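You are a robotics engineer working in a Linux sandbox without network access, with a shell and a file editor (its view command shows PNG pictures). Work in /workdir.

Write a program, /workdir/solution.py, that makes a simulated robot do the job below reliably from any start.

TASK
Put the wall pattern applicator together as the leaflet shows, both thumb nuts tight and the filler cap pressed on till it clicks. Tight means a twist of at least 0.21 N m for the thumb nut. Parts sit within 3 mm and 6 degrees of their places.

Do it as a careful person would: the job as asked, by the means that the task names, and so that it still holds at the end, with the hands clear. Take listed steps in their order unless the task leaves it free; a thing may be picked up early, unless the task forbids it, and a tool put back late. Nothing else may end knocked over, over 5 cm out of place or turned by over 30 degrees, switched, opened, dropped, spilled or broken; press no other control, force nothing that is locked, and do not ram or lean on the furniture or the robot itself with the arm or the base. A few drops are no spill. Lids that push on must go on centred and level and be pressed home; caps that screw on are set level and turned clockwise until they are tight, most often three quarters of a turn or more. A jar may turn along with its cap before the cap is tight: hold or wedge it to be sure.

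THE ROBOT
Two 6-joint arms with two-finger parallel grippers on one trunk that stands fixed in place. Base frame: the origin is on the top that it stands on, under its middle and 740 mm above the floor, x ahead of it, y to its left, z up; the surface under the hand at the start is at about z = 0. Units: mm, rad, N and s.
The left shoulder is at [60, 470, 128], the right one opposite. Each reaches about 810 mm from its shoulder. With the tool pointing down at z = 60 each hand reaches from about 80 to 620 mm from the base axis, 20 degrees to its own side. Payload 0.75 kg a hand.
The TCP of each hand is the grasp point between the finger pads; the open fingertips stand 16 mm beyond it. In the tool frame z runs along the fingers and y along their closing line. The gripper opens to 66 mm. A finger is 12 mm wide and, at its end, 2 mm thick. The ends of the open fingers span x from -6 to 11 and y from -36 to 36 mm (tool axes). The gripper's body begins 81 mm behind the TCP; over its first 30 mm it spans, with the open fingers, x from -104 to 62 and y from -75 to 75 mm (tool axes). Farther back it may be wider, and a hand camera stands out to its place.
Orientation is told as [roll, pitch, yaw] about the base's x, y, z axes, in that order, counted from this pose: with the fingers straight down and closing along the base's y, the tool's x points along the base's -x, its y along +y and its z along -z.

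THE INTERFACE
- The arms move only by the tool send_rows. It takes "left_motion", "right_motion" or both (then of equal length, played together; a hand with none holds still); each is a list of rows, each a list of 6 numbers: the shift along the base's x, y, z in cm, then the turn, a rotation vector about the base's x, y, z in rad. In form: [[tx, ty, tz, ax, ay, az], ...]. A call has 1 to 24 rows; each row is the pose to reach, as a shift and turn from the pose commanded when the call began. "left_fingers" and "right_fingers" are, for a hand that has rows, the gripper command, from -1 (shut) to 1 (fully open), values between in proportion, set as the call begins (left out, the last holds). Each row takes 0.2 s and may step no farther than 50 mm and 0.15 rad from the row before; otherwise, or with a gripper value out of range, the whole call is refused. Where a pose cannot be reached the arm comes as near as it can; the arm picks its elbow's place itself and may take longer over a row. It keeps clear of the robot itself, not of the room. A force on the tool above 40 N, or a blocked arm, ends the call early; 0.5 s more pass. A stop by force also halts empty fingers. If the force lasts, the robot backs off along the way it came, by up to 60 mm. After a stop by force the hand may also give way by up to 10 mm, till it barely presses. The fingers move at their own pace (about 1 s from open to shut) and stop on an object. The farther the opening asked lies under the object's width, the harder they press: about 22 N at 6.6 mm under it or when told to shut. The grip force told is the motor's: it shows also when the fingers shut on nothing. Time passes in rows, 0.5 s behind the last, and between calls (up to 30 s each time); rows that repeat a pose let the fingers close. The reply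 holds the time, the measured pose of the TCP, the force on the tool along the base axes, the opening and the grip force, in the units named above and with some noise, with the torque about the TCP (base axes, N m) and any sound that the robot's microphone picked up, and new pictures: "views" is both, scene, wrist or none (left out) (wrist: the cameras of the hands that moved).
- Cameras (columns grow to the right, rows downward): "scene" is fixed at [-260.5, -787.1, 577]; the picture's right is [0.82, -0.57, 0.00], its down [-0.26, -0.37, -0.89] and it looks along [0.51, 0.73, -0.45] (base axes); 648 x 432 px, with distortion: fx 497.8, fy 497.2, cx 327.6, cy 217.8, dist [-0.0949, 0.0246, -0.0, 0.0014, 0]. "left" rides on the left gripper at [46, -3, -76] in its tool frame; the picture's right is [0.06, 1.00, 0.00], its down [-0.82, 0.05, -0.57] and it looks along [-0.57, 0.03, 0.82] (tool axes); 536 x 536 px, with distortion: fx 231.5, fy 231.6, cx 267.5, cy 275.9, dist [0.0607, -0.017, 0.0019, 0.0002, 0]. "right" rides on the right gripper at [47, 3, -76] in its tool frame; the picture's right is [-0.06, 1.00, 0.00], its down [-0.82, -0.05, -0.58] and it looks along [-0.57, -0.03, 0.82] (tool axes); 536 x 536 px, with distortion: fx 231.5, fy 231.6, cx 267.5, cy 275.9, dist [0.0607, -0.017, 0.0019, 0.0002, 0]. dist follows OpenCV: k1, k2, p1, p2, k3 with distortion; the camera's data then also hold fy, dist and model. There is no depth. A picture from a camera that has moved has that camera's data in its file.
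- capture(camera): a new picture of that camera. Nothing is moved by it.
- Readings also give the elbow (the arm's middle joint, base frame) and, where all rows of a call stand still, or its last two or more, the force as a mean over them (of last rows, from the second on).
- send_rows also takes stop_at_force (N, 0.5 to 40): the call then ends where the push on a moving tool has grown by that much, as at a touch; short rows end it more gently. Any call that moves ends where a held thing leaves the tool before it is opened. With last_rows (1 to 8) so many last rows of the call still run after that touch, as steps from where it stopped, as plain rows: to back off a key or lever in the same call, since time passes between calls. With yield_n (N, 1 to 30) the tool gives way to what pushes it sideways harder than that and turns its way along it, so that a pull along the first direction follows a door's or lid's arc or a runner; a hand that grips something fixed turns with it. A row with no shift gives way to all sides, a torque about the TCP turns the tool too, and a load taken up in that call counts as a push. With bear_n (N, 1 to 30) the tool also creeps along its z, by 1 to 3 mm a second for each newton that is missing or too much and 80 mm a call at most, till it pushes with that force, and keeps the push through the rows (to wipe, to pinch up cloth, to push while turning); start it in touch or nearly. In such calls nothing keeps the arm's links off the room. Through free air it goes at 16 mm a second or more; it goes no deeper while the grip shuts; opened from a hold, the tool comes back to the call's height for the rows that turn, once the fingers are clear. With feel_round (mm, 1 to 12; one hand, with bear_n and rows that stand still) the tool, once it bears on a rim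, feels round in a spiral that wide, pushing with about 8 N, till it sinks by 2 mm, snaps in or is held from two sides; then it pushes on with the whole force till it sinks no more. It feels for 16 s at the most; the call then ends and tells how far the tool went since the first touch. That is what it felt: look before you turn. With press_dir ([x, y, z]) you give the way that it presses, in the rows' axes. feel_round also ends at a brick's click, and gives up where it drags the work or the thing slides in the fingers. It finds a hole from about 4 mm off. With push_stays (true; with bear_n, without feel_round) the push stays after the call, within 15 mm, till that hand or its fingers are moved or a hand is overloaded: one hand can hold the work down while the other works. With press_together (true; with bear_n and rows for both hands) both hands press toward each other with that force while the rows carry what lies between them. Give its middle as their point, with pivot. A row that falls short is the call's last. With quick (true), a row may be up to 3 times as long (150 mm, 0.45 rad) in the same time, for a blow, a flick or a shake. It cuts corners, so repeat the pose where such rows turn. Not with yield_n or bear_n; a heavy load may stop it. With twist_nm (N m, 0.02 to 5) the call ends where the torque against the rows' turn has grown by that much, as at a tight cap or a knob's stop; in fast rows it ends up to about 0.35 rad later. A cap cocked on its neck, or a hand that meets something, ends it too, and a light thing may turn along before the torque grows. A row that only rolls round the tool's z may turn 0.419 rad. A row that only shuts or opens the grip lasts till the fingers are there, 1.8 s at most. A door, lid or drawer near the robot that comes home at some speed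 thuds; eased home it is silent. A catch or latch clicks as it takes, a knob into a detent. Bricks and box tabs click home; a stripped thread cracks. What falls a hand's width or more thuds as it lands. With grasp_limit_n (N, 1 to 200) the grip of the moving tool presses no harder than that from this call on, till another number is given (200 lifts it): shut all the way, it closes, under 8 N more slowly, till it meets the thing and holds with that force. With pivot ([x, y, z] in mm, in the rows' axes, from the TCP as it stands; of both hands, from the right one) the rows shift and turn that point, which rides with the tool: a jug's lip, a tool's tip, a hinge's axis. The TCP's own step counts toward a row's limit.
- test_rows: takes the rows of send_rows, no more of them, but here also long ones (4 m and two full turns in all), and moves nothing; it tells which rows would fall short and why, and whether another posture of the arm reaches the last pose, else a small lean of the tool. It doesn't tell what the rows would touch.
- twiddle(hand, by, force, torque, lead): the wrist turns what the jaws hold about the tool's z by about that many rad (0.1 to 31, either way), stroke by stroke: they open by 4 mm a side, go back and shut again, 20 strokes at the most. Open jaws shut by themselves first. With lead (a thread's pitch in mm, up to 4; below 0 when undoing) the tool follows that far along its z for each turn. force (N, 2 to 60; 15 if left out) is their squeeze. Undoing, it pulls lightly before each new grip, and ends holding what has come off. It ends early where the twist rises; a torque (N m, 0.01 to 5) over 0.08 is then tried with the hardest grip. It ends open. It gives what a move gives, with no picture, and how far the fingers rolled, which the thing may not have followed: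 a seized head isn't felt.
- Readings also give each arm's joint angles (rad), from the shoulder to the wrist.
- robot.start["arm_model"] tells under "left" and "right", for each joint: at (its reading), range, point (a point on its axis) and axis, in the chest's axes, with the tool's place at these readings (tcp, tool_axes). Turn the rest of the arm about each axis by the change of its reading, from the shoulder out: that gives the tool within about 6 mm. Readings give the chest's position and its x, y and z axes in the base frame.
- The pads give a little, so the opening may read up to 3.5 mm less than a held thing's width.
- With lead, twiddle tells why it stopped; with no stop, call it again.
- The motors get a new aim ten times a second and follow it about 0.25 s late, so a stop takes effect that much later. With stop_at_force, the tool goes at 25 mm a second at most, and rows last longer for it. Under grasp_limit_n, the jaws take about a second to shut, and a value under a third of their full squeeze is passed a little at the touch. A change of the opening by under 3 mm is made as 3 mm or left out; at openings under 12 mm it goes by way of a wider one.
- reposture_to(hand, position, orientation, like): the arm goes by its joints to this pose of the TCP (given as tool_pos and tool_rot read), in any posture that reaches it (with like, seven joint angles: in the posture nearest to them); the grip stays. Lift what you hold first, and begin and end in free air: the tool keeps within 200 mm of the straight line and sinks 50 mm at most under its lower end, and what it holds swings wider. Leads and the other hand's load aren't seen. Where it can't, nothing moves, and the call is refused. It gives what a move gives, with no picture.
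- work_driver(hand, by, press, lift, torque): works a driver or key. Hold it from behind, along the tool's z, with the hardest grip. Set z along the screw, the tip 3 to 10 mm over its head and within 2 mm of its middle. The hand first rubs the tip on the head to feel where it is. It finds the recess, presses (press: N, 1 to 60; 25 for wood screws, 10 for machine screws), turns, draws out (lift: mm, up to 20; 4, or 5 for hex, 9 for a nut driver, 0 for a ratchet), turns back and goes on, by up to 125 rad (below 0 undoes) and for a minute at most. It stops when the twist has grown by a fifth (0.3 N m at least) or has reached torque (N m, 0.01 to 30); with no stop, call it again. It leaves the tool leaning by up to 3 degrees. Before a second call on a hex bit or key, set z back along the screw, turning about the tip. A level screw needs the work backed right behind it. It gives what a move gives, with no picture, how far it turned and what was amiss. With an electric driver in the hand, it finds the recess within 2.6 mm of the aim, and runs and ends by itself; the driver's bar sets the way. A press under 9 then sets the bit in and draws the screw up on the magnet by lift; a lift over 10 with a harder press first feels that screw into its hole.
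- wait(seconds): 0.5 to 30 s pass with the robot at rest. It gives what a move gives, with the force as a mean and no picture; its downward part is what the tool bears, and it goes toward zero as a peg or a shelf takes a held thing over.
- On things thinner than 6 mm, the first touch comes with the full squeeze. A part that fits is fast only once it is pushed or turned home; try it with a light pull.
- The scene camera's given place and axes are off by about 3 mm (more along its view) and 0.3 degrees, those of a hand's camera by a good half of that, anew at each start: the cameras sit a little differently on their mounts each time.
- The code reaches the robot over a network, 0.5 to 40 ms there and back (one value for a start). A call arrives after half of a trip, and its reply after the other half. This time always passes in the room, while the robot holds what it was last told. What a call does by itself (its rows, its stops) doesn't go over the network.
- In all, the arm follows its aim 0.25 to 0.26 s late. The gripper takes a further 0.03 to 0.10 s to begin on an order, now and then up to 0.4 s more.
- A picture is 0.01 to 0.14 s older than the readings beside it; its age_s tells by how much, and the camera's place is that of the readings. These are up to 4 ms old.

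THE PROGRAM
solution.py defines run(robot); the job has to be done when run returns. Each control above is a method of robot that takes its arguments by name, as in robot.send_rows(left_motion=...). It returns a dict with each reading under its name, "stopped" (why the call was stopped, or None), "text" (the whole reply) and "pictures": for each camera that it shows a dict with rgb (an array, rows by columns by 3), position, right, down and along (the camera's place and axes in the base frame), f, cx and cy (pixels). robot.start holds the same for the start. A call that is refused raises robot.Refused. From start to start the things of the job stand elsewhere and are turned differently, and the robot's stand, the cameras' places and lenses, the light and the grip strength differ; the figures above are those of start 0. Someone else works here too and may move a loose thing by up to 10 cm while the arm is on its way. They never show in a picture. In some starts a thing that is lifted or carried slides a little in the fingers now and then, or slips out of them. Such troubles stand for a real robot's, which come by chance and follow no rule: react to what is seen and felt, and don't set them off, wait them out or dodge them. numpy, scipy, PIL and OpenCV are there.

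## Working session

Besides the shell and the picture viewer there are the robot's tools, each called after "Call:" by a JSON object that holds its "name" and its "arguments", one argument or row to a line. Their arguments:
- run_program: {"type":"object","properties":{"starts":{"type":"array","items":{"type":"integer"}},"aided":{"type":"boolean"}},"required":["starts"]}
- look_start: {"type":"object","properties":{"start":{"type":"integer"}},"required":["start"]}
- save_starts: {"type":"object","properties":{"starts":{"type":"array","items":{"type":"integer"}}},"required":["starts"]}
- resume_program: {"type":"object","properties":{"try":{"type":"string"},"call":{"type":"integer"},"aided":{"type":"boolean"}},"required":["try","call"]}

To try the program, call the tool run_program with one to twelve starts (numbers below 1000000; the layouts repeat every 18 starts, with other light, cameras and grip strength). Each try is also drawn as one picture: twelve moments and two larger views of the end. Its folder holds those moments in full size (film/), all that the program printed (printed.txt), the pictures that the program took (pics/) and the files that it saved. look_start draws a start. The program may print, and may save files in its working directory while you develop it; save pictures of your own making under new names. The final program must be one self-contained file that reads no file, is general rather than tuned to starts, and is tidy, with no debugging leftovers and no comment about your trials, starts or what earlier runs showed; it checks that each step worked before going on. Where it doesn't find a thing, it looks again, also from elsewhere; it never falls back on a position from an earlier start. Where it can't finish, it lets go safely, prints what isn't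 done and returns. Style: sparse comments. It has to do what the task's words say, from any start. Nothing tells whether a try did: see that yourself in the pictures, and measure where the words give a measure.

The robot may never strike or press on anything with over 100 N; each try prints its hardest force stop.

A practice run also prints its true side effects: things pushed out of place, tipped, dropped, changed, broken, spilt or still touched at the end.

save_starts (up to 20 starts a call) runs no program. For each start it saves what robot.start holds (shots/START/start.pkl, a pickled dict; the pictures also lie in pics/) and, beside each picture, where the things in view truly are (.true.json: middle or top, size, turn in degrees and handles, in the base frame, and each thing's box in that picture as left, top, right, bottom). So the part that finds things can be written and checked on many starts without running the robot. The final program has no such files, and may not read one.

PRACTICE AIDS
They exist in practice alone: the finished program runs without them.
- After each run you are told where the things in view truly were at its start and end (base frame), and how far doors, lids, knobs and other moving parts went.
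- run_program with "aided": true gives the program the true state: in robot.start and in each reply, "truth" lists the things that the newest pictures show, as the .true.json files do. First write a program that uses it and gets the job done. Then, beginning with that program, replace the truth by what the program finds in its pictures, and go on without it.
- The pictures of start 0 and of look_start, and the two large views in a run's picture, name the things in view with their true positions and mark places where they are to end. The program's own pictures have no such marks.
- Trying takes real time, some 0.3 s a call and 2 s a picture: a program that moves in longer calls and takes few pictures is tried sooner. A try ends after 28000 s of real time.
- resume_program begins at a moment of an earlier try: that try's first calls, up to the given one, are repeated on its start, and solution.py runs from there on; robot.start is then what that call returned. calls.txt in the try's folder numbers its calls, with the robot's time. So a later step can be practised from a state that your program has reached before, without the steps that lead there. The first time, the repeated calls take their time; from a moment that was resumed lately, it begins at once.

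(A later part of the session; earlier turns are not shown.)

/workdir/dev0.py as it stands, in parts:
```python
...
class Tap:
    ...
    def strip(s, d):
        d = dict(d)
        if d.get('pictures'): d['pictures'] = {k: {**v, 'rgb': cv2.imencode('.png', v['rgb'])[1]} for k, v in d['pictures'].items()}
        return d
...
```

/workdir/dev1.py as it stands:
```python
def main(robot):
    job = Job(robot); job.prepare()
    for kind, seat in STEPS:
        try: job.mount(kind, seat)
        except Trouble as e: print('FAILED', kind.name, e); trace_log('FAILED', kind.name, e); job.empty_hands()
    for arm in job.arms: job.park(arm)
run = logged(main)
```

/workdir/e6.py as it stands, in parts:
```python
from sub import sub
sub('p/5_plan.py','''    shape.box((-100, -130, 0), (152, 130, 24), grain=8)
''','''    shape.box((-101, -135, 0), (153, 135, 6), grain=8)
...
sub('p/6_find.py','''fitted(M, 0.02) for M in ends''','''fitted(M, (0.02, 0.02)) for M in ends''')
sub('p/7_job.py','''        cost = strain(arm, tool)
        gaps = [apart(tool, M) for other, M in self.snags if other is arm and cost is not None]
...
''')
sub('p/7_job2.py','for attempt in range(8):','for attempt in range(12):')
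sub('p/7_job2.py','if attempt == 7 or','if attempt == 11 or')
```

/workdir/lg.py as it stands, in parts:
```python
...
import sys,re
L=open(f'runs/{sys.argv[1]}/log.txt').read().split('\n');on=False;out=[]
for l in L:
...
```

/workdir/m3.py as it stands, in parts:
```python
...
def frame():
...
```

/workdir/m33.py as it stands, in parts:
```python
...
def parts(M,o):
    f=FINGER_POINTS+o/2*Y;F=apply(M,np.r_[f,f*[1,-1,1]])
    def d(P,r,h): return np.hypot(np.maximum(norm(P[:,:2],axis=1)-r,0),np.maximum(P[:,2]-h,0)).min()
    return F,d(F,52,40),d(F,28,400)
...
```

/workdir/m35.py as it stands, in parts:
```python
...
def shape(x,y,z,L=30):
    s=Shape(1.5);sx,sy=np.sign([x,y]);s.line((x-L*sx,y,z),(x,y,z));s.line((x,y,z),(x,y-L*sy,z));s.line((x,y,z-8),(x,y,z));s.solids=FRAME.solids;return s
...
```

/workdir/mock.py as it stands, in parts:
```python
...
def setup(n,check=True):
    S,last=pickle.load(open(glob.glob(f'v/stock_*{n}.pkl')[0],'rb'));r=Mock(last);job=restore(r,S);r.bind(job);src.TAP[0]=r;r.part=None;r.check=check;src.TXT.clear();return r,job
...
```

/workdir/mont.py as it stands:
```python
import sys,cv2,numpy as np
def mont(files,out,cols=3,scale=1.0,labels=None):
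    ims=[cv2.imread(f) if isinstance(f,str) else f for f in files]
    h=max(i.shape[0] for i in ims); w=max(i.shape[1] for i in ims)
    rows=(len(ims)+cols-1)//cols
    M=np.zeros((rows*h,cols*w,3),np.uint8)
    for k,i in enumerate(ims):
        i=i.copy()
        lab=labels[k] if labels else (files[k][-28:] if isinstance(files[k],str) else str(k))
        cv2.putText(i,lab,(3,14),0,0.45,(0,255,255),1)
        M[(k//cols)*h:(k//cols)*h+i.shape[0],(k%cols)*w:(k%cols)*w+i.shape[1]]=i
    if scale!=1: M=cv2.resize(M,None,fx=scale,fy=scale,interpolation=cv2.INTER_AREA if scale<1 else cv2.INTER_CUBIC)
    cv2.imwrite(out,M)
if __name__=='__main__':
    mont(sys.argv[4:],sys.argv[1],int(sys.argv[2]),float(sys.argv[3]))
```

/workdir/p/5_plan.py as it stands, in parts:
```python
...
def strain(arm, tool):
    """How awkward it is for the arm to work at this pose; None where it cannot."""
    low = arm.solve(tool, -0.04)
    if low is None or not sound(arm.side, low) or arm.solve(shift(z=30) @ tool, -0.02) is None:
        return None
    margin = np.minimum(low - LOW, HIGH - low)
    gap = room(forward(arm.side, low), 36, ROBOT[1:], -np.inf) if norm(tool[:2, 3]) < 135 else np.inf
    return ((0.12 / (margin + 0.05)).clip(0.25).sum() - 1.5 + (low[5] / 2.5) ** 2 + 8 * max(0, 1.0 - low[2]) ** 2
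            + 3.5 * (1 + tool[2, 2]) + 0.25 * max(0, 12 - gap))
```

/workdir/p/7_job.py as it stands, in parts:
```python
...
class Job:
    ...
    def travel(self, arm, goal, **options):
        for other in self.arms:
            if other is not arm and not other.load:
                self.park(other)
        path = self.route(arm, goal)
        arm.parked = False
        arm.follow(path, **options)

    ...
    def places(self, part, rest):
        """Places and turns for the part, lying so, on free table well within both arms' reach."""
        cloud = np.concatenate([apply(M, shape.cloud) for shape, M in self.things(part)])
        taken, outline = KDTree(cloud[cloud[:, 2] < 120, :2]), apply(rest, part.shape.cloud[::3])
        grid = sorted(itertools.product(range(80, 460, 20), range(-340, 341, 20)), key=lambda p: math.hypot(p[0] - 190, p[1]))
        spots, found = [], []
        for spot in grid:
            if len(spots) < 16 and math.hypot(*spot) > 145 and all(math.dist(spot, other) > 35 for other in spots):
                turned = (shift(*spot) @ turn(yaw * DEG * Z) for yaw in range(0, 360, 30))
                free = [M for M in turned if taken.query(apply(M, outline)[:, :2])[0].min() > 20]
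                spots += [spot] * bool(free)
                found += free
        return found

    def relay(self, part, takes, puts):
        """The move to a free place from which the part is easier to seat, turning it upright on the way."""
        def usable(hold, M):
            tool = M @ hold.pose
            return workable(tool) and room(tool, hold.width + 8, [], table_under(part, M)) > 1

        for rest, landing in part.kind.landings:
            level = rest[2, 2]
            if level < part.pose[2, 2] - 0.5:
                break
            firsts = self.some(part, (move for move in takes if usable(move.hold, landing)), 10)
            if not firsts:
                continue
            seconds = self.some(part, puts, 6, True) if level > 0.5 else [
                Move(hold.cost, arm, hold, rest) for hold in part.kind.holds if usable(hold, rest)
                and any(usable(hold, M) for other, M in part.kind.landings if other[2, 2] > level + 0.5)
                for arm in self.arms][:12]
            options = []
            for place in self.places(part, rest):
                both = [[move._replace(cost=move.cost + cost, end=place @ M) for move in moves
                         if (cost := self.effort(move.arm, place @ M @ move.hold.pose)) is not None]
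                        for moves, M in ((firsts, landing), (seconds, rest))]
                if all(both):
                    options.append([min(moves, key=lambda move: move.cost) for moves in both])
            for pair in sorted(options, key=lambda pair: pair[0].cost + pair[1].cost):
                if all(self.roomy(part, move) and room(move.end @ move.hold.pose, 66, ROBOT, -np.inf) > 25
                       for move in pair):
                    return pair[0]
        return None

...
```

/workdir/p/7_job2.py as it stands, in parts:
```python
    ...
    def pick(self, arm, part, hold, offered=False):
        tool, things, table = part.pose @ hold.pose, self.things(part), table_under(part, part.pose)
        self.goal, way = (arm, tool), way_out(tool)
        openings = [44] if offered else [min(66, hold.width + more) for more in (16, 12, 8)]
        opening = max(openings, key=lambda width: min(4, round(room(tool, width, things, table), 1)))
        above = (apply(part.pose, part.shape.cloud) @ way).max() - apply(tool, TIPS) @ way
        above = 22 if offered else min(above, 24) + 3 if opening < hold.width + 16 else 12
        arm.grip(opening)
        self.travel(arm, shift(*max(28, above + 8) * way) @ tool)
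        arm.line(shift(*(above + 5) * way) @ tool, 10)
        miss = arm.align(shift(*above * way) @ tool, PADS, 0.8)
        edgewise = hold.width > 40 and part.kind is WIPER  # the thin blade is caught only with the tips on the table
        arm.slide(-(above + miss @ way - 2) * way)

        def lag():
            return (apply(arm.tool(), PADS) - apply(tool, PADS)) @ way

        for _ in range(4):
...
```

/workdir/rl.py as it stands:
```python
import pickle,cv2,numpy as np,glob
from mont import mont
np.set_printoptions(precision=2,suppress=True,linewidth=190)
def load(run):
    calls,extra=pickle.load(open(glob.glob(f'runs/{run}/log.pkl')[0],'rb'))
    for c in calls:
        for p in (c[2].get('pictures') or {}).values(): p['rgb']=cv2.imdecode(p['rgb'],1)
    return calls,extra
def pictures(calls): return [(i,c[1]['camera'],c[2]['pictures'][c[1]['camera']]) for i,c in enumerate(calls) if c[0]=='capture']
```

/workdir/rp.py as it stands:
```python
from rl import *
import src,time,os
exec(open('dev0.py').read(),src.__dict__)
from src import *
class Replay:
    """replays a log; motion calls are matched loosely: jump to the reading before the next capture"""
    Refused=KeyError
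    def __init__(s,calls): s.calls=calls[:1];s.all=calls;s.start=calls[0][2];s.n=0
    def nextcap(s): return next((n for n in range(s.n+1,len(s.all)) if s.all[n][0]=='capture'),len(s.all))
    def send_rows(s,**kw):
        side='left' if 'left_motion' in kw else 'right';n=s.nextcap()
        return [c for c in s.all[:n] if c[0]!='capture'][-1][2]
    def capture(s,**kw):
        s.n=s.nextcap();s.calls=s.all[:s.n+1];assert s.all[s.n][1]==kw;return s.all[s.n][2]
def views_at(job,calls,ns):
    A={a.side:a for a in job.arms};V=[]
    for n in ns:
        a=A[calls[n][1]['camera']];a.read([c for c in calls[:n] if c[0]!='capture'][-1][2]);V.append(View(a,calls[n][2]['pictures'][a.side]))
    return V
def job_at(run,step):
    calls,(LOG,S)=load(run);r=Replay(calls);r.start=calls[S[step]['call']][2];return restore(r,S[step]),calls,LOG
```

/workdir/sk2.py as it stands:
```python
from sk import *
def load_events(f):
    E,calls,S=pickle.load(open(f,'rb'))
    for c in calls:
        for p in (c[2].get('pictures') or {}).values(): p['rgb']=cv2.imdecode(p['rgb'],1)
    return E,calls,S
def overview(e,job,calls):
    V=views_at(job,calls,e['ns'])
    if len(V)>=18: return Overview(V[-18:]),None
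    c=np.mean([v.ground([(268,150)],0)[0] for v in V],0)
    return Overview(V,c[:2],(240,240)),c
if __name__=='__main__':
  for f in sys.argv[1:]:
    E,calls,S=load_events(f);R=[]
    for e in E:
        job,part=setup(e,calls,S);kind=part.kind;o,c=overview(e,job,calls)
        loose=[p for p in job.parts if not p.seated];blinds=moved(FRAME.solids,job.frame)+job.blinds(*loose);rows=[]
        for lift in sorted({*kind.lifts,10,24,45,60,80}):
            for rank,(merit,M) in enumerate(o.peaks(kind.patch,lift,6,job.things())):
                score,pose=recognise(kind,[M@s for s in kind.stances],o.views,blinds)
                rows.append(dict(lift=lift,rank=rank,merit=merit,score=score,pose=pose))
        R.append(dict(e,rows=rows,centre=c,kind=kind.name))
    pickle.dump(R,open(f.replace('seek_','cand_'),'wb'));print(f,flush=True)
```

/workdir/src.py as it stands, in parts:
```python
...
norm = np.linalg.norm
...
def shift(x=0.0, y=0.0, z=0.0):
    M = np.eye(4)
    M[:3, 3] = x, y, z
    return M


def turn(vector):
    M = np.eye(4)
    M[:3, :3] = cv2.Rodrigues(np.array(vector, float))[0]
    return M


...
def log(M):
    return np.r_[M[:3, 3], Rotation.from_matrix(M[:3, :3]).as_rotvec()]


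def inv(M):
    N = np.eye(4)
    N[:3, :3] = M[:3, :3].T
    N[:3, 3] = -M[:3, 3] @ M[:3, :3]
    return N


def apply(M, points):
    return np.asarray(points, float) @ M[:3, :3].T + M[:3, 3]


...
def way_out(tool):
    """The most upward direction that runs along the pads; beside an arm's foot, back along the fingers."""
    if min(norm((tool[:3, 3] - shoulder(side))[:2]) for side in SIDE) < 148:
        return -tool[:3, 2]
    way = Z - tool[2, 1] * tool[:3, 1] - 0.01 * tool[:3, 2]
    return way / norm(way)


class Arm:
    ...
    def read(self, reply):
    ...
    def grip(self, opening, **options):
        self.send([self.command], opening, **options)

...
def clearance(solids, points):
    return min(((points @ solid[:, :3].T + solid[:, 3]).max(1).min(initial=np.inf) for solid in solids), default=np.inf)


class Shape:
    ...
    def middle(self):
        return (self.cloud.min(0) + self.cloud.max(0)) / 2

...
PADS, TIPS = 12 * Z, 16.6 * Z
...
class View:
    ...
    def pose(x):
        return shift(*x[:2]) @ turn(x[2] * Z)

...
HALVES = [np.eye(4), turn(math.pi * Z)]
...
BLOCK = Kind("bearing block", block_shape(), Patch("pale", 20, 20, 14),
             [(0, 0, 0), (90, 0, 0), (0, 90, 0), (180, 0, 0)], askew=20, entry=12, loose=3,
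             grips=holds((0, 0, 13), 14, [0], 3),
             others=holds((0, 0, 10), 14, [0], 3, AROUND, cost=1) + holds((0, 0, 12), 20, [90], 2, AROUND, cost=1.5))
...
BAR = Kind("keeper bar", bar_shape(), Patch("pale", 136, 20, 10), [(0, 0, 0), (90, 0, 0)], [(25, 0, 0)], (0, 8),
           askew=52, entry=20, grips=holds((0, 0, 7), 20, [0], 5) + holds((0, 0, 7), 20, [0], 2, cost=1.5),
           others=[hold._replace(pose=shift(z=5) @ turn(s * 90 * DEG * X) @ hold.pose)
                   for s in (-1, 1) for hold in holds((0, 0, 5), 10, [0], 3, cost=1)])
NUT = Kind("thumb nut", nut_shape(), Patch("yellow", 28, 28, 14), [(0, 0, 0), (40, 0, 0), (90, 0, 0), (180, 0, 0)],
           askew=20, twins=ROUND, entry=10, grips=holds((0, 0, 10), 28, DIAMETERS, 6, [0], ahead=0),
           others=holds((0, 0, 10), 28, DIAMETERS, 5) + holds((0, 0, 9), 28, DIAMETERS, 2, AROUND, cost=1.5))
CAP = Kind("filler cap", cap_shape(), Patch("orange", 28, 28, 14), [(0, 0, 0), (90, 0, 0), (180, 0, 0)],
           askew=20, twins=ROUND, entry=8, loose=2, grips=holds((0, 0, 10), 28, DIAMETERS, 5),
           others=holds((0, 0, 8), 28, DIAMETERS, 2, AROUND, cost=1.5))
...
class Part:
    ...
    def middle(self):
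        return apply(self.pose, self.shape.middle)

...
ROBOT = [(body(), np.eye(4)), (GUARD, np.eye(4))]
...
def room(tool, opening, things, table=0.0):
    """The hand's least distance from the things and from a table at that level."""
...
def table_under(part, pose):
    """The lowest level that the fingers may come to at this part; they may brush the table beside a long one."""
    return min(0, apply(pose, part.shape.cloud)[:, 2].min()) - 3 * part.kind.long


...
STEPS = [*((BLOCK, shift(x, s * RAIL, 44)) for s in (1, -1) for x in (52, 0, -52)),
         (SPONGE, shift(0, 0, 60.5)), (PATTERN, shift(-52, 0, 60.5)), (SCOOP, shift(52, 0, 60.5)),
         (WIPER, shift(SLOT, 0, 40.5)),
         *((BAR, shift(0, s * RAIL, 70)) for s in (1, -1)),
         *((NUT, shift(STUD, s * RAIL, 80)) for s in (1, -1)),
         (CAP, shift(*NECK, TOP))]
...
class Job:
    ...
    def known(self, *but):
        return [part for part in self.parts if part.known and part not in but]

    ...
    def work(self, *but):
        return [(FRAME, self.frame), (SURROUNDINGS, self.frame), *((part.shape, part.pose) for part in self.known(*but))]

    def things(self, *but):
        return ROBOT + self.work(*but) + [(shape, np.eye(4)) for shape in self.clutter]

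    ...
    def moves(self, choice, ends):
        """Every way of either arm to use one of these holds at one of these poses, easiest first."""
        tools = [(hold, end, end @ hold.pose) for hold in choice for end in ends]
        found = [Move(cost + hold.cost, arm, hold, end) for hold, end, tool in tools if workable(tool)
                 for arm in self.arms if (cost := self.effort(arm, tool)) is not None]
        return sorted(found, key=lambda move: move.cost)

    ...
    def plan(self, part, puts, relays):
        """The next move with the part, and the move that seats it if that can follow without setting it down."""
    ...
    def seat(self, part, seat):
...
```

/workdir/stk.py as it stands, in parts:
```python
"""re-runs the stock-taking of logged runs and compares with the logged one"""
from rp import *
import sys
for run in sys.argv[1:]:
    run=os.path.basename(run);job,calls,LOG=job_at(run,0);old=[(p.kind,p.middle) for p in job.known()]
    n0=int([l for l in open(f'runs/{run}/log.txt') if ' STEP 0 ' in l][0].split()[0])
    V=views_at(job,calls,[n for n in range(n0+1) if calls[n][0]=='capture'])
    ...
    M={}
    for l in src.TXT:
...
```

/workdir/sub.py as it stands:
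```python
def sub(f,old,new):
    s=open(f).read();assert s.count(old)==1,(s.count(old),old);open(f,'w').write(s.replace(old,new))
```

```bash
cd /workdir; cat > lr.py <<'E'
"""python3 lr.py run from to [tags]"""
import sys,re
tags=(sys.argv[4] if len(sys.argv)>4 else 'found,plan,last,TROUBLE,gripped,down,put,STEP,FAILED,DROP').split(',')
for l in open(f'runs/{sys.argv[1]}/log.txt'):
    w=l.split()
    if len(w)>1 and w[0].isdigit() and int(sys.argv[2])<=int(w[0])<=int(sys.argv[3]) and w[1] in tags:
        l=re.sub(r'\[ ','[',re.sub(r' +',' ',l.strip())).replace('bearing ','').replace('keeper ','').replace('thumb ','').replace('-0. ','0 ').replace('0. ','0 ')
        print(re.sub(r'(\d\d\.\d)\d',r'\1',l)[:140])
E
python3 lr.py 032_start257 120 330
```

```text
123 STEP 1 block t 246.0
123 plan block False right [0.17 0 -0.98] 0.62 [140 -40 0.] [0 0 1.]
129 last [0.74 0.99] [0.05 0.19 0.01] [98.4 35.3 2.84] block [99.0, 36.0, 13.0] yaw -20.0 tilt 0
129 plan block False right [0.16 0 -0.99] 0.18 [140 -40 0.] [0 0 1.]
136 down -0.90 1.20
137 gripped 13.3 32.6 [0.24 -1.29 1.67 0 0 0 ] [-0.6 0 4.5]
139 TROUBLE block it slipped out of the fingers
145 found block 1.10 [143.8 -99.2 10.0] [-1. 0 0.] block [143.0, -98.0, 10.0] yaw -12.0 tilt 90
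145 plan block False right [0.59 0 -0.81] 3.53 [140 -40 0.] [0 0 1.]
149 last [0.96 0.95] [0.05 0.12 0.27] [145.4 -85.9 10.3] block [143.0, -98.0, 10.0] yaw -12.0 tilt 90
149 TROUBLE block there is no way to hold it
158 found block 0.96 [390.7 -222.5 30.9] [0 1. -0.] None
158 plan block False right [0.73 0 -0.68] 4.57 [140 120 0.] [0 0 1.]
163 last [0.34 0.13] [-0.01 -0.03 0 ] [403.4 -210.2 9.11] block [416.0, -231.0, 13.0] yaw -9.0 tilt 0
163 TROUBLE block it is not where it was
172 found block 0.75 [511.4 -81.8 22.9] [0 0.01 1. ] block [520.0, -79.0, 13.0] yaw 94.0 tilt 0
172 plan block False right [-0.17 0.01 -0.98] 0.97 [140 40 0.] [0 0 1.]
177 last [0.94 0.83] [0.13 0.08 -0.07] [520.6 -78.5 -0.9 ] block [520.0, -79.0, 13.0] yaw 94.0 tilt 0
177 plan block False right [-0.19 0 -0.98] 0.77 [140 40 0.] [0 0 1.]
191 down 4.89 8.00
191 TROUBLE block the fingers do not get down to it
194 plan block False right [-0.36 0 -0.93] 1.38 [140 120 0.] [0 0 1.]
198 last [0.88 0.94] [-0.03 0.03 0.1 ] [524.8 -72.1 5.57] block [524.0, -85.0, 7.0] yaw 84.0 tilt 90
198 plan block False right [-0.73 0 -0.68] 4.63 [140 -80 0.] [0 0 1.]
203 last [0.91 0.93] [-0.08 -0.33 -0.03] [524.2 -71.6 5.31] block [524.0, -85.0, 7.0] yaw 84.0 tilt 90
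203 plan block False right [-0.73 0 -0.68] 4.18 [140 -80 0.] [0 0 1.]
210 down 0.20 1.00
211 gripped 19.0 33.0 [-0.22 0.07 0.53 0 0 0 ] [0.5 -0.8 2.4]
217 put 20.9 [-1.3 -5.3 23. ]
220 plan block True left [0 0 -1.] 0.11 [314.8 186.7 44. ] [0 0 1.]
227 last [0.69 0.89] [-0.06 0.04 0.11] [145.5 -90.0 24.2] block [144.0, -92.0, 10.0] yaw -12.0 tilt 90
227 plan block False right [0.58 -0.12 -0.8 ] 3.90 [186.1 -50.5 15.4] [0 0.94 -0.34]
234 last [0.96 0.81] [-0.08 -0.05 -0.09] [141.1 -105.5 10.9] block [144.0, -92.0, 10.0] yaw -12.0 tilt 90
234 plan block False left [0.6 -0.01 -0.8 ] 4.60 [180 80 0.] [0 0 1.]
241 last [0.88 0.97] [-0.01 0.02 0.08] [141.0 -106.0 12.8] block [144.0, -92.0, 10.0] yaw -12.0 tilt 90
241 plan block False left [-0.61 -0.08 -0.79] 2.18 [180 115.5 3.42] [0.34 0 0.94]
246 last [0.72 0.78] [-0.06 0.3 0.56] [141.6 -106.5 10.8] block [144.0, -92.0, 10.0] yaw -12.0 tilt 90
246 plan block False left [-0.73 0 -0.69] 4.27 [180 120 0.] [0 0 1.]
255 down -1.07 1.60
256 gripped 13.2 33.3 [0.06 -0.39 1.49 0 0 0 ] [0.7 0.5 3.8]
264 put 2.32 [-1.5 -0.1 6.1]
267 plan block True left [0 0 -1.] 0.11 [314.8 186.7 44. ] [0 0 1.]
271 last [0.9 0.84] [-0.11 0.23 0.65] [180.2 120.3 1.04] block [180.0, 121.0, 13.0] yaw 1.0 tilt 0
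271 plan block True left [-0.01 0 -1. ] 0.11 [314.8 186.7 44. ] [0 0 1.]
278 down -0.95 0.60
279 gripped 13.2 33.3 [1.32 -0.84 1.43 0 0 0 ] [0.4 -0.6 5.6]
293 STEP 2 block t 597.5
293 plan block False right [-0.34 0 -0.94] 1.04 [140 120 0.] [0 0 1.]
298 last [0 0.] [0 0 0.] [534.0 -77.3 21.5] None
298 TROUBLE block it is not where it was
307 found block 0.73 [542. 129.6 58.0] [0 0 -1.] None
307 plan block False left [-0.18 0 -0.98] 2.53 [180 120 26.] [0 0 -1.]
313 last [0.69 0.66] [-0.07 0.05 0.04] [548.9 136.8 34.2] None
313 TROUBLE block there is no way to hold it
322 found block 0.64 [777.3 204.4 12.9] [0 0 1.] None
322 TROUBLE block it is out of reach
```

```bash
cd /workdir; cat > pl.py <<'E'
"""python3 pl.py run step n : plans again for the pose sighted at call n"""
from rp import *
import sys,collections
def at(run,step,n):
    job,calls,LOG=job_at(run,step);kind,seat=STEPS[step];point=apply(job.frame@seat,(0,0,0))
    part=min((p for p in job.parts if p.kind is kind and not p.seated),key=lambda p:(p.known,norm(p.middle-point) if p.known else 0))
    part.pose=[e for e in LOG if e[0]==n and e[1]=='pick'][0][7];part.known=True
    for a in job.arms: a.read([c for c in calls[:n] if c[0]!='capture'][-1][2])
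    return job,part,job.moves(kind.grips,[job.frame@seat@t for t in kind.twins])
def why(job,part,move):
    tool=move.end@move.hold.pose;T=job.things(part)
    r=[(min(room(shift(*up*way_out(tool))@tool,move.hold.width+8,[t],-99) for up in(0,12,30)),i) for i,t in enumerate(T)];g,i=min(r)
    names=['body','guard','frame','jig']+[p.kind.name for p in job.known(part)]+['clutter']*99
    return round(g,1),names[i],round(room(tool,move.hold.width+8,[],table_under(part,move.end)),1)
if __name__=='__main__':
    job,part,puts=at(sys.argv[1],int(sys.argv[2]),int(sys.argv[3]));print(part.pose,[(p.kind.name,p.middle.round()) for p in job.known(part) if norm(p.middle-part.middle)<110])
    takes=job.takes(part);print(len(takes))
    for m in takes[:14]: print(m.arm.side,round(m.cost,1),m.hold.width,(part.pose@m.hold.pose)[:3,2],why(job,part,m))
    for job.daring in 0,2,4: m,p=job.plan(part,puts,0);print(job.daring,m and (m.arm.side,m.cost,m.end[:3,3]))
E
python3 pl.py 032_start257 1 149; python3 - <<'E'
from rl import *
calls,_=load('032_start257')
for n in range(177,193):
    c=calls[n]
    if c[0]=='send_rows': print(n,len(c[1]['right_motion']),c[1].get('right_fingers'),c[2]['right_tool_pos'],c[2]['right_contact_force'],c[2]['right_gripper_width'],np.round(c[1]['right_motion'][-1],3))
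E
```

```text
[[ -0.04   0.98  -0.2  145.45]
 [  0.    -0.2   -0.98 -85.91]
 [ -1.    -0.04   0.01  10.32]
 [  0.     0.     0.     1.  ]] [('keeper bar', array([ 104., -193.,    5.]))]
31
right 1.5 14 [-0.04  0.   -1.  ] (np.float64(24.1), 'keeper bar', np.float64(6.8))
right 1.5 14 [-0.11 -0.33 -0.94] (np.float64(16.5), 'frame', np.float64(5.8))
right 1.5 14 [-0.08 -0.17 -0.98] (np.float64(27.0), 'keeper bar', np.float64(6.3))
right 1.6 14 [-0.01  0.17 -0.99] (np.float64(21.2), 'keeper bar', np.float64(5.8))
left 1.6 14 [-0.08 -0.17 -0.98] (np.float64(26.4), 'keeper bar', np.float64(5.7))
right 1.6 14 [-0.14 -0.49 -0.86] (np.float64(6.5), 'frame', np.float64(5.5))
left 1.8 14 [-0.11 -0.33 -0.94] (np.float64(26.1), 'frame', np.float64(4.8))
right 1.8 14 [-0.15 -0.57 -0.8 ] (np.float64(0.4), 'frame', np.float64(5.4))
right 1.9 14 [ 0.03  0.34 -0.94] (np.float64(18.7), 'keeper bar', np.float64(4.9))
right 2.0 14 [-0.16 -0.63 -0.76] (np.float64(-5.4), 'frame', np.float64(5.4))
left 2.1 14 [-0.04  0.   -1.  ] (np.float64(24.0), 'keeper bar', np.float64(6.8))
left 2.1 14 [-0.14 -0.49 -0.86] (np.float64(15.2), 'frame', np.float64(4.0))
right 2.3 14 [-0.17 -0.67 -0.73] (np.float64(-8.1), 'frame', np.float64(3.8))
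left 2.5 14 [-0.15 -0.57 -0.8 ] (np.float64(6.7), 'frame', np.float64(3.6))
0 ('right', np.float64(1.617913185324017), array([180.,  93.,  10.]))
2 ('right', np.float64(1.617913185324017), array([180.,  93.,  10.]))
4 ('right', np.float64(1.617913185324017), array([180.,  93.,  10.]))
178 1 -0.09090909090909094 [509.4, -85.0, 75.0] [-3.8, -3.8, -0.7] 29.7 [0. 0. 0. 0. 0. 0.]
179 4 None [519.5, -83.6, 58.0] [-3.6, -3.4, 0.0] 29.7 [ 1.39 -0.06 -1.77 -0.01 -0.02 -0.02]
180 4 None [518.8, -83.3, 46.5] [-4.5, -4.3, 0.8] 29.7 [-0.39  0.53 -1.14 -0.    0.    0.01]
181 10 None [517.5, -73.2, 45.8] [-1.4, -1.1, -0.2] 29.7 [ 0.03  0.14 -0.37  0.    0.    0.  ]
182 10 None [520.9, -84.6, 33.3] [2.1, 2.8, 0.6] 29.7 [ 0.16 -0.88 -0.6   0.    0.    0.  ]
183 10 None [517.8, -82.9, 32.7] [4.2, 4.5, 3.2] 29.7 [-0.12  0.19  0.46  0.    0.    0.  ]
184 10 None [518.3, -80.9, 43.1] [-0.7, 0.5, 0.2] 29.7 [0.1  0.07 0.5  0.   0.   0.  ]
185 10 None [520.4, -80.8, 44.8] [1.5, 1.2, 1.1] 29.7 [ 0.06 -0.07 -0.23  0.    0.    0.  ]
186 10 None [518.9, -83.9, 34.1] [3.7, 1.7, -0.1] 29.7 [-0.09 -0.09 -0.35  0.    0.    0.  ]
187 4 None [519.3, -83.7, 32.7] [2.5, 2.4, 1.7] 29.7 [ 0.   -0.   -0.42  0.    0.    0.  ]
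188 3 None [519.8, -83.3, 32.6] [2.2, 2.6, 3.8] 29.8 [ 0.   -0.   -0.25  0.    0.    0.  ]
189 3 None [520.1, -83.0, 32.9] [0.4, 1.1, 4.1] 29.7 [ 0.   -0.   -0.25  0.    0.    0.  ]
190 3 None [520.9, -82.6, 32.7] [-0.1, 2.6, 8.0] 29.8 [ 0.   -0.   -0.25  0.    0.    0.  ]
191 3 None [521.2, -82.4, 32.7] [2.1, 1.7, 8.0] 29.8 [ 0.   -0.   -0.25  0.    0.    0.  ]
192 1 None [521.2, -82.5, 33.1] [-1.5, -1.7, -0.5] 29.7 [ 0.14  0.3   1.26  0.01 -0.01  0.  ]
```

```bash
cd /workdir; python3 - <<'E'
from rl import *
calls,_=load('032_start257')
for n in list(range(173,188)):
    c=calls[n]
    if c[0]=='send_rows': print(n,c[2]['t'],c[2]['right_tool_pos'],c[2]['right_joint angles'],[l for l in c[2]['text'].split('\n') if not l.startswith(('left_','right_','chest','t:','right joints'))])
E
python3 - <<'E'
from pl import *
job,part,puts=at('032_start257',1,149);part.pose=part.pose@HALVES[1]
for job.daring in 0,4: m,p=job.plan(part,puts,0);print(job.daring,m and (m.arm.side,m.cost,m.end[:3,3]))
E
```

```text
173 379.3 [511.3, -144.0, 119.5] [0.635, 0.644, 0.0, 0.977, -0.028, 1.374, 0.572] []
174 380.2 [510.8, -144.4, 116.9] [0.635, 0.644, 0.0, 0.984, -0.028, 1.368, 0.572] []
176 381.9 [509.4, -85.2, 74.7] [0.721, 0.845, 0.0, 0.759, -0.04, 1.396, 0.66] []
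178 385.3 [509.4, -85.0, 75.0] [0.723, 0.846, 0.0, 0.756, -0.04, 1.4, 0.661] []
179 386.6 [519.5, -83.6, 58.0] [0.719, 0.887, 0.0, 0.74, -0.059, 1.361, 0.668] []
180 388.0 [518.8, -83.3, 46.5] [0.721, 0.899, 0.0, 0.754, -0.061, 1.342, 0.674] []
181 390.5 [517.5, -73.2, 45.8] [0.735, 0.92, 0.0, 0.717, -0.063, 1.347, 0.682] []
182 393.0 [520.9, -84.6, 33.3] [0.717, 0.911, 0.0, 0.775, -0.063, 1.309, 0.672] []
183 395.6 [517.8, -82.9, 32.7] [0.721, 0.906, 0.0, 0.787, -0.061, 1.306, 0.672] []
184 398.1 [518.3, -80.9, 43.1] [0.723, 0.904, 0.0, 0.754, -0.061, 1.335, 0.674] []
185 400.6 [520.4, -80.8, 44.8] [0.721, 0.904, 0.0, 0.749, -0.059, 1.332, 0.67] []
186 403.1 [518.9, -83.9, 34.1] [0.719, 0.906, 0.0, 0.782, -0.059, 1.309, 0.67] []
187 404.4 [519.3, -83.7, 32.7] [0.719, 0.904, 0.0, 0.789, -0.059, 1.3, 0.67] []
0 None
4 None
```

```bash
cd /workdir; cat > m40.py <<'E'
import glob,pickle,re,numpy as np
np.set_printoptions(precision=1,suppress=True,linewidth=160)
R=[]
for d in sorted(glob.glob('runs/0[23][1289]*')):
    if int(d[5:8])<28: continue
    try: calls,_=pickle.load(open(d+'/log.pkl','rb'))
    except Exception: continue
    L=open(d+'/log.txt').read().split('\n')
    for i,l in enumerate(L):
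        w=l.split()
        if len(w)>2 and w[1]=='down':
            n=int(w[0]);side='left' if 'left_motion' in calls[n][1] else 'right';k=n;H=[]
            while calls[k][0]=='send_rows':
                M=np.array(calls[k][1].get(side+'_motion',[[0]*6]))
                if len(M)==10 and abs(M[1,2]-M[0,2]-.7)<1e-6: H.append(k)
                k-=1
            if not H: continue
            H=H[::-1];P=np.array([calls[k][2][side+'_tool_pos'] for k in H]);q=calls[H[-1]][2][side+'_joint angles']
            sh=np.array([60,470*(1 if side=='left' else -1)]);u=P[-1,:2]-sh;r=np.linalg.norm(u);u/=r
            D=P-P[-1];lat=D[:,:2]@[-u[1],u[0]];rad=D[:,:2]@u
            res=np.array([np.array(calls[k][2][side+'_tool_pos'])-calls[k-1][2][side+'_tool_pos']-10*np.array(calls[k][1][side+'_motion'][-1][:3]) for k in H[1:]])
            g=[float(x) for x in re.findall(r'-?\d+\.\d*',L[i+1])][2:5] if 'gripped' in L[i+1] else [9,9,9]
            R.append((q[3],r,len(H),abs(lat).max(),abs(rad).max(),D[:,2].min(),np.abs(res[:,2]).max(initial=0),lat[0],D[0,2],abs(g[0]),abs(g[1]),abs(g[2]),d,n))
pickle.dump(R,open('v/m40.pkl','wb'))
A=np.array([r[:12] for r in R])
for lo,hi in (.4,.8),(.8,1),(1,1.2),(1.2,1.5),(1.5,2),(2,3.1):
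    B=A[(A[:,0]>=lo)&(A[:,0]<hi)];print(lo,hi,len(B),'r',B[:,1].mean().round(),'hops',B[:,2].mean().round(1),'lat',np.percentile(B[:,3],[50,90,100]),'rad',np.percentile(B[:,4],[50,100]),'zmin',np.percentile(B[:,5],[10,0]),'zres',np.percentile(B[:,6],[50,90,100]),'lat0',B[:,7].mean().round(1),'z0',B[:,8].mean().round(1),'err',np.percentile(B[:,9:12],90,axis=0))
E
python3 m40.py
```

```text
Traceback (most recent call last):
  File "/workdir/m40.py", line 23, in <module>
    R.append((q[3],r,len(H),abs(lat).max(),abs(rad).max(),D[:,2].min(),np.abs(res[:,2]).max(initial=0),lat[0],D[0,2],abs(g[0]),abs(g[1]),abs(g[2]),d,n))
                                                                              ~~~^^^^^
IndexError: too many indices for array: array is 1-dimensional, but 2 were indexed
```

```bash
cd /workdir; sed -i 's/if not H: continue/if len(H)<2: continue/' m40.py; python3 m40.py
```

```text
0.4 0.8 31 r 607.0 hops 3.8 lat [4.7 6.2 9.1] rad [1.5 5.8] zmin [ -9.3 -12.1] zres [ 4.9  9.2 13.4] lat0 3.5 z0 3.0 err [2.2 5.3 5.7]
0.8 1 62 r 577.0 hops 2.9 lat [1.2 6.3 7.2] rad [1.2 3.5] zmin [-4.5 -7.9] zres [2.  5.  8.3] lat0 2.2 z0 3.1 err [9. 9. 9.]
1 1.2 45 r 536.0 hops 2.7 lat [3.2 5.9 7. ] rad [1.1 2.8] zmin [-2.6 -5.1] zres [1.2 2.6 6.1] lat0 2.5 z0 2.6 err [1.7 1.5 2.2]
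1.2 1.5 82 r 495.0 hops 2.5 lat [3.5 5.7 7.5] rad [0.8 3.2] zmin [-0.7 -5.9] zres [ 0.7  2.  12.3] lat0 2.9 z0 3.4 err [1.4 1.3 2.5]
1.5 2 200 r 420.0 hops 2.4 lat [1.9 4.9 6.9] rad [0.7 4.9] zmin [-0.5 -3.2] zres [0.6 1.4 3.7] lat0 2.0 z0 3.3 err [1.2 1.2 1.4]
2 3.1 259 r 289.0 hops 2.4 lat [1.5 3.6 5.1] rad [0.7 6.6] zmin [-0.5 -2.4] zres [0.5 1.1 2. ] lat0 1.4 z0 3.1 err [2.  1.5 1.4]
```

```bash
cd /workdir; python3 - <<'E'
from sub import sub
f='p/7_job.py'
sub(f,'''            if level < part.pose[2, 2] - 0.5:
                break
''','''            if level < part.pose[2, 2] - 0.5:
                break
            landing = max((landing @ twin for twin in part.kind.twins), key=lambda M: M[2, :3] @ part.pose[2, :3] + 0.01 * (M is landing)) if abs(level) < 0.5 else landing
''')
E
python3 - <<'E'
from sub import sub
f='/workdir/p/7_job.py'
sub(f,'''            landing = max((landing @ twin for twin in part.kind.twins), key=lambda M: M[2, :3] @ part.pose[2, :3] + 0.01 * (M is landing)) if abs(level) < 0.5 else landing
''','''            if abs(level) < 0.5:
                twin = max(part.kind.twins, key=lambda twin: (rest @ twin)[2, :3] @ part.pose[2, :3])
                rest, landing = rest @ twin, landing @ twin
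''')
sub('p/5_plan.py',"8 * max(0, 1.0 - low[2]) ** 2","6 * max(0, 1.2 - low[2]) ** 2")
f='p/7_job2.py'
sub(f,'''        above = (apply(part.pose, part.shape.cloud) @ way).max() - apply(tool, TIPS) @ way
        above = 22 if offered else min(above, 24) + 3 if opening < hold.width + 16 else 12
        arm.grip(opening)
        self.travel(arm, shift(*max(28, above + 8) * way) @ tool)
''','''        above = min(24, (apply(part.pose, part.shape.cloud) @ way).max() - apply(tool, TIPS) @ way) + 3
        arm.grip(opening)
        self.travel(arm, shift(*max(28, above + 14) * way) @ tool)
        slop = 20 * max(0, 1.2 - arm.q[2])  # a stretched arm comes to rest less exactly
        above = 22 if offered else above + slop if slop or opening < hold.width + 16 else 12
''')
E
python3 build.py dev0.py dev1.py;python3 - <<'E'
from pl import *
job,part,puts=at('032_start257',1,149);part.pose=part.pose@HALVES[1]
for job.daring in 0,4: m,p=job.plan(part,puts,0);print(job.daring,m and (m.arm.side,m.cost,m.end[:3,3]))
E
python3 lr.py 032_start262 86 104; python3 pl.py 032_start262 0 102 | cut -c1-200
```

```text
0 ('right', np.float64(1.6325348238738233), array([180.,  93.,  10.]))
4 ('right', np.float64(1.6325348238738233), array([180.,  93.,  10.]))
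86 DROP block [240.9 68.9 121.6]
87 TROUBLE block dropped for the test
96 found block 0.89 [376.4 -0.59 17.0] [0 1. 0.] block [375.0, 0.0, 18.0] yaw 33.0 tilt 90
96 plan block True right [0 0 -1.]
102 last [0.79 0.55] [-0.12 0 -0.04] [387.3 6.96 17.7] block [375.0, 0.0, 18.0] yaw 33.0 tilt 90
102 TROUBLE block there is no way to hold it
[[  0.54   0.    -0.84 387.32]
 [ -0.84  -0.    -0.54   6.96]
 [ -0.     1.     0.    17.74]
 [  0.     0.     0.     1.  ]] []
56
right 2.1 20 [ 0.15  0.09 -0.98] (np.float64(-9.9), 'frame', np.float64(14.7))
right 2.3 20 [ 0.29  0.18 -0.94] (np.float64(-10.9), 'frame', np.float64(13.7))
right 2.6 20 [ 0.42  0.27 -0.87] (np.float64(-10.3), 'frame', np.float64(12.8))
right 2.9 20 [ 0.49  0.32 -0.81] (np.float64(-10.4), 'frame', np.float64(12.4))
right 3.0 20 [-0.  0. -1.] (np.float64(-10.8), 'frame', np.float64(15.7))
right 3.3 20 [ 0.54  0.35 -0.77] (np.float64(-10.8), 'frame', np.float64(12.1))
left 3.3 20 [-0.  0. -1.] (np.float64(-10.8), 'frame', np.float64(15.7))
left 3.3 20 [ 0.15  0.09 -0.98] (np.float64(-9.6), 'frame', np.float64(15.2))
left 3.3 20 [-0.  0. -1.] (np.float64(-10.7), 'frame', np.float64(15.7))
right 3.3 20 [ 0.29  0.18 -0.94] (np.float64(-10.6), 'frame', np.float64(14.7))
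right 3.3 20 [ 0.15  0.09 -0.98] (np.float64(-9.6), 'frame', np.float64(15.2))
left 3.4 20 [ 0.15  0.09 -0.98] (np.float64(-9.9), 'frame', np.float64(14.7))
right 3.4 20 [ 0.42  0.27 -0.87] (np.float64(-10.6), 'frame', np.float64(14.3))
left 3.4 20 [-0.15 -0.09 -0.98] (np.float64(-10.6), 'frame', np.float64(15.2))
0 None
2 None
4 None
```

```bash
cd /workdir; cat > nh.py <<'E'
"""how often a fallen part has no plan: python3 nh.py seed count"""
from mock import *
import collections
def sample(job,part,rng,touch):
    k=part.kind;T=ROBOT[:1]+job.work(part)
    def gap(M): return min((clearance(s.solids,apply(inv(N)@M,k.shape.cloud+0)) for s,N in T))
    for _ in range(500):
        rest=k.rests[rng.choice(len(k.rests),p={BLOCK:[.25,.4,.3,.05],NUT:[.5,.2,.1,.2],CAP:[.5,.25,.25],BAR:[.85,.15]}[k])]
        xy=part.middle[:2]+rng.normal(0,55,2);inside=(abs(apply(inv(job.frame),(*xy,0))[:2])<96).all()
        M=shift(*xy,11.2 if inside else .2)@turn(rng.uniform(0,6.28)*Z)@rest
        if not(-10<xy[0]<720) or gap(M)<0: continue
        if touch:
            a=rng.uniform(0,6.28);d=shift(2*math.cos(a),2*math.sin(a))
            for _ in range(40):
                if gap(d@M)<0: return M
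                M=d@M
            continue
        return M
if __name__=='__main__':
  rng=np.random.default_rng(int(sys.argv[1]));out=[]
  for i in range(int(sys.argv[2])):
    n=100+rng.integers(18);r,job=setup(n,False);kind=[BLOCK,BLOCK,BLOCK,NUT,NUT,CAP,BAR][rng.integers(7)]
    steps=[j for j,s in enumerate(STEPS) if s[0] is kind];step=steps[rng.integers(len(steps))]
    for j in range(step): job.parts[j].pose,job.parts[j].seated=job.frame@STEPS[j][1],True
    part=job.parts[step];touch=rng.random()<.4;M=sample(job,part,rng,touch)
    if M is None: continue
    part.pose=M;puts=job.moves(kind.grips,[job.frame@STEPS[step][1]@t for t in kind.twins])
    for job.daring in 0,2,4:
        m,p=job.plan(part,puts,0)
        if m: break
    names=['body','frame','jig']+[p.kind.name for p in job.known(part)];G=[clearance(s.solids,apply(inv(N)@M,kind.shape.cloud)) for s,N in ROBOT[:1]+job.work(part)]
    out.append((int(n),step,M,touch,bool(m)))
    print('T' if touch else 'U','ok%d'%job.daring if m else 'NO',n,kind.name,part.middle.round(),M[2,:3].round(1),names[np.argmin(G)],round(min(G)),len(job.takes(part)),flush=True)
  pickle.dump(out,open(f'v/nh_{sys.argv[1]}.pkl','wb'))
E
(for s in 1 2; do OMP_NUM_THREADS=1 timeout 560 python3 nh.py $s 150 > v/nh$s.txt 2>&1 & done; wait); cat v/nh[12].txt | cut -c1-5 | sort | uniq -c; grep -h " NO" v/nh[12].txt | cut -c1-100 | head -50
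```

```text
     12 T NO 
     85 T ok0
     15 T ok2
      9 T ok4
      3 U NO 
    175 U ok0
      1 U ok4
T NO 117 bearing block [ 243. -213.   10.] [-1.  0.  0.] jig 0 44
U NO 103 bearing block [ 186. -414.    7.] [0. 1. 0.] body 22 37
T NO 100 bearing block [ 141. -385.   10.] [-1.  0.  0.] body 1 39
T NO 102 bearing block [ 49. -34.  10.] [-1.  0.  0.] body 1 58
T NO 103 bearing block [62. 15. 13.] [0. 0. 1.] body 0 133
T NO 105 bearing block [47. 39. 10.] [-1.  0.  0.] body 1 62
T NO 113 thumb nut [318.  -1.  19.] [0. 0. 1.] frame 1 1047
U NO 102 bearing block [ -6. -70.   7.] [0. 1. 0.] body 5 6
T NO 100 bearing block [  48. -350.    7.] [0. 1. 0.] body 0 26
T NO 108 bearing block [ 483. -243.    7.] [0. 1. 0.] wiper stand 1 38
U NO 115 bearing block [ 67. -15.  10.] [-1.  0.  0.] body 5 31
T NO 116 bearing block [ 310. -269.    7.] [0. 1. 0.] keeper bar 0 38
T NO 109 bearing block [ 379. -307.    7.] [0. 1. 0.] bearing block 1 14
T NO 117 bearing block [ 22. -58.  13.] [ 0.  0. -1.] body 1 71
T NO 105 bearing block [ 390. -420.    7.] [0. 1. 0.] keeper bar 0 38
```

```bash
cd /workdir; python3 - <<'E'
from sub import sub
sub('p/7_job.py','''        cloud = np.concatenate([apply(M, shape.cloud) for shape, M in self.things(part)])
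''','''        doubtful = [(kind.shape, M) for kind, M in self.letdowns]
        cloud = np.concatenate([apply(M, shape.cloud) for shape, M in self.things(part) + doubtful])
''')
E
python3 build.py dev0.py dev1.py; python3 lr.py 032_start261 455 497 pick,load,slide?,frame,aligned; python3 - <<'E'
from rl import *
calls,_=load('032_start261')
for n in range(468,497):
    for t in calls[n][2].get('truth',[]):
        if t['name'] in('keeper bar','applicator frame') and t['centre'][1]<0 and n in(471,472,473,492): print(n,t['name'],t['centre'],t['yaw'],t['tilt'])
print([n for n in range(460,497) if calls[n][0]=='capture'])
E
python3 sh.py 032_start261 472 492 494 -r 240 -s 530
```

```text
455 frame score 1.00/26 [-0.08 0.15 0.02 0 -0.01 0.05]
460 pick bar score 0.82/341 [-0.68 0.3 -0.4 0.39 -0.15 0.02]
472 slide? bar score 0.47/119 [0 -0.06 0.06 0.01 -1.01 -0.04]
472 load bar score 0.45/119 [0 -0.06 0.05 0 -0.35 -0.05]
472 frame score 0.54/46 [0.1 0 0.29 0.02 0 0.11]
476 aligned [0.3 -0.34 -0.24] [-0.01 -0.07 0.08]
484 aligned [0.64 -0.14 -0.05] [-0.01 0.05 -0.03]
492 frame score 0.70/66 [0 0.28 0.32 -0.03 -0.01 0.08]
471 keeper bar [295.0, -176.0, 108.0] 90.0 0
471 applicator frame [337.0, -69.0, 48.0] -90.0 0
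472 keeper bar [295.0, -176.0, 108.0] 90.0 0
472 applicator frame [337.0, -69.0, 48.0] -90.0 0
473 keeper bar [296.0, -177.0, 102.0] 90.0 1
473 applicator frame [337.0, -69.0, 48.0] -90.0 0
492 keeper bar [328.0, -230.0, 13.0] -90.0 95
492 applicator frame [337.0, -69.0, 48.0] -90.0 0
[460, 472, 492, 494, 496]
```

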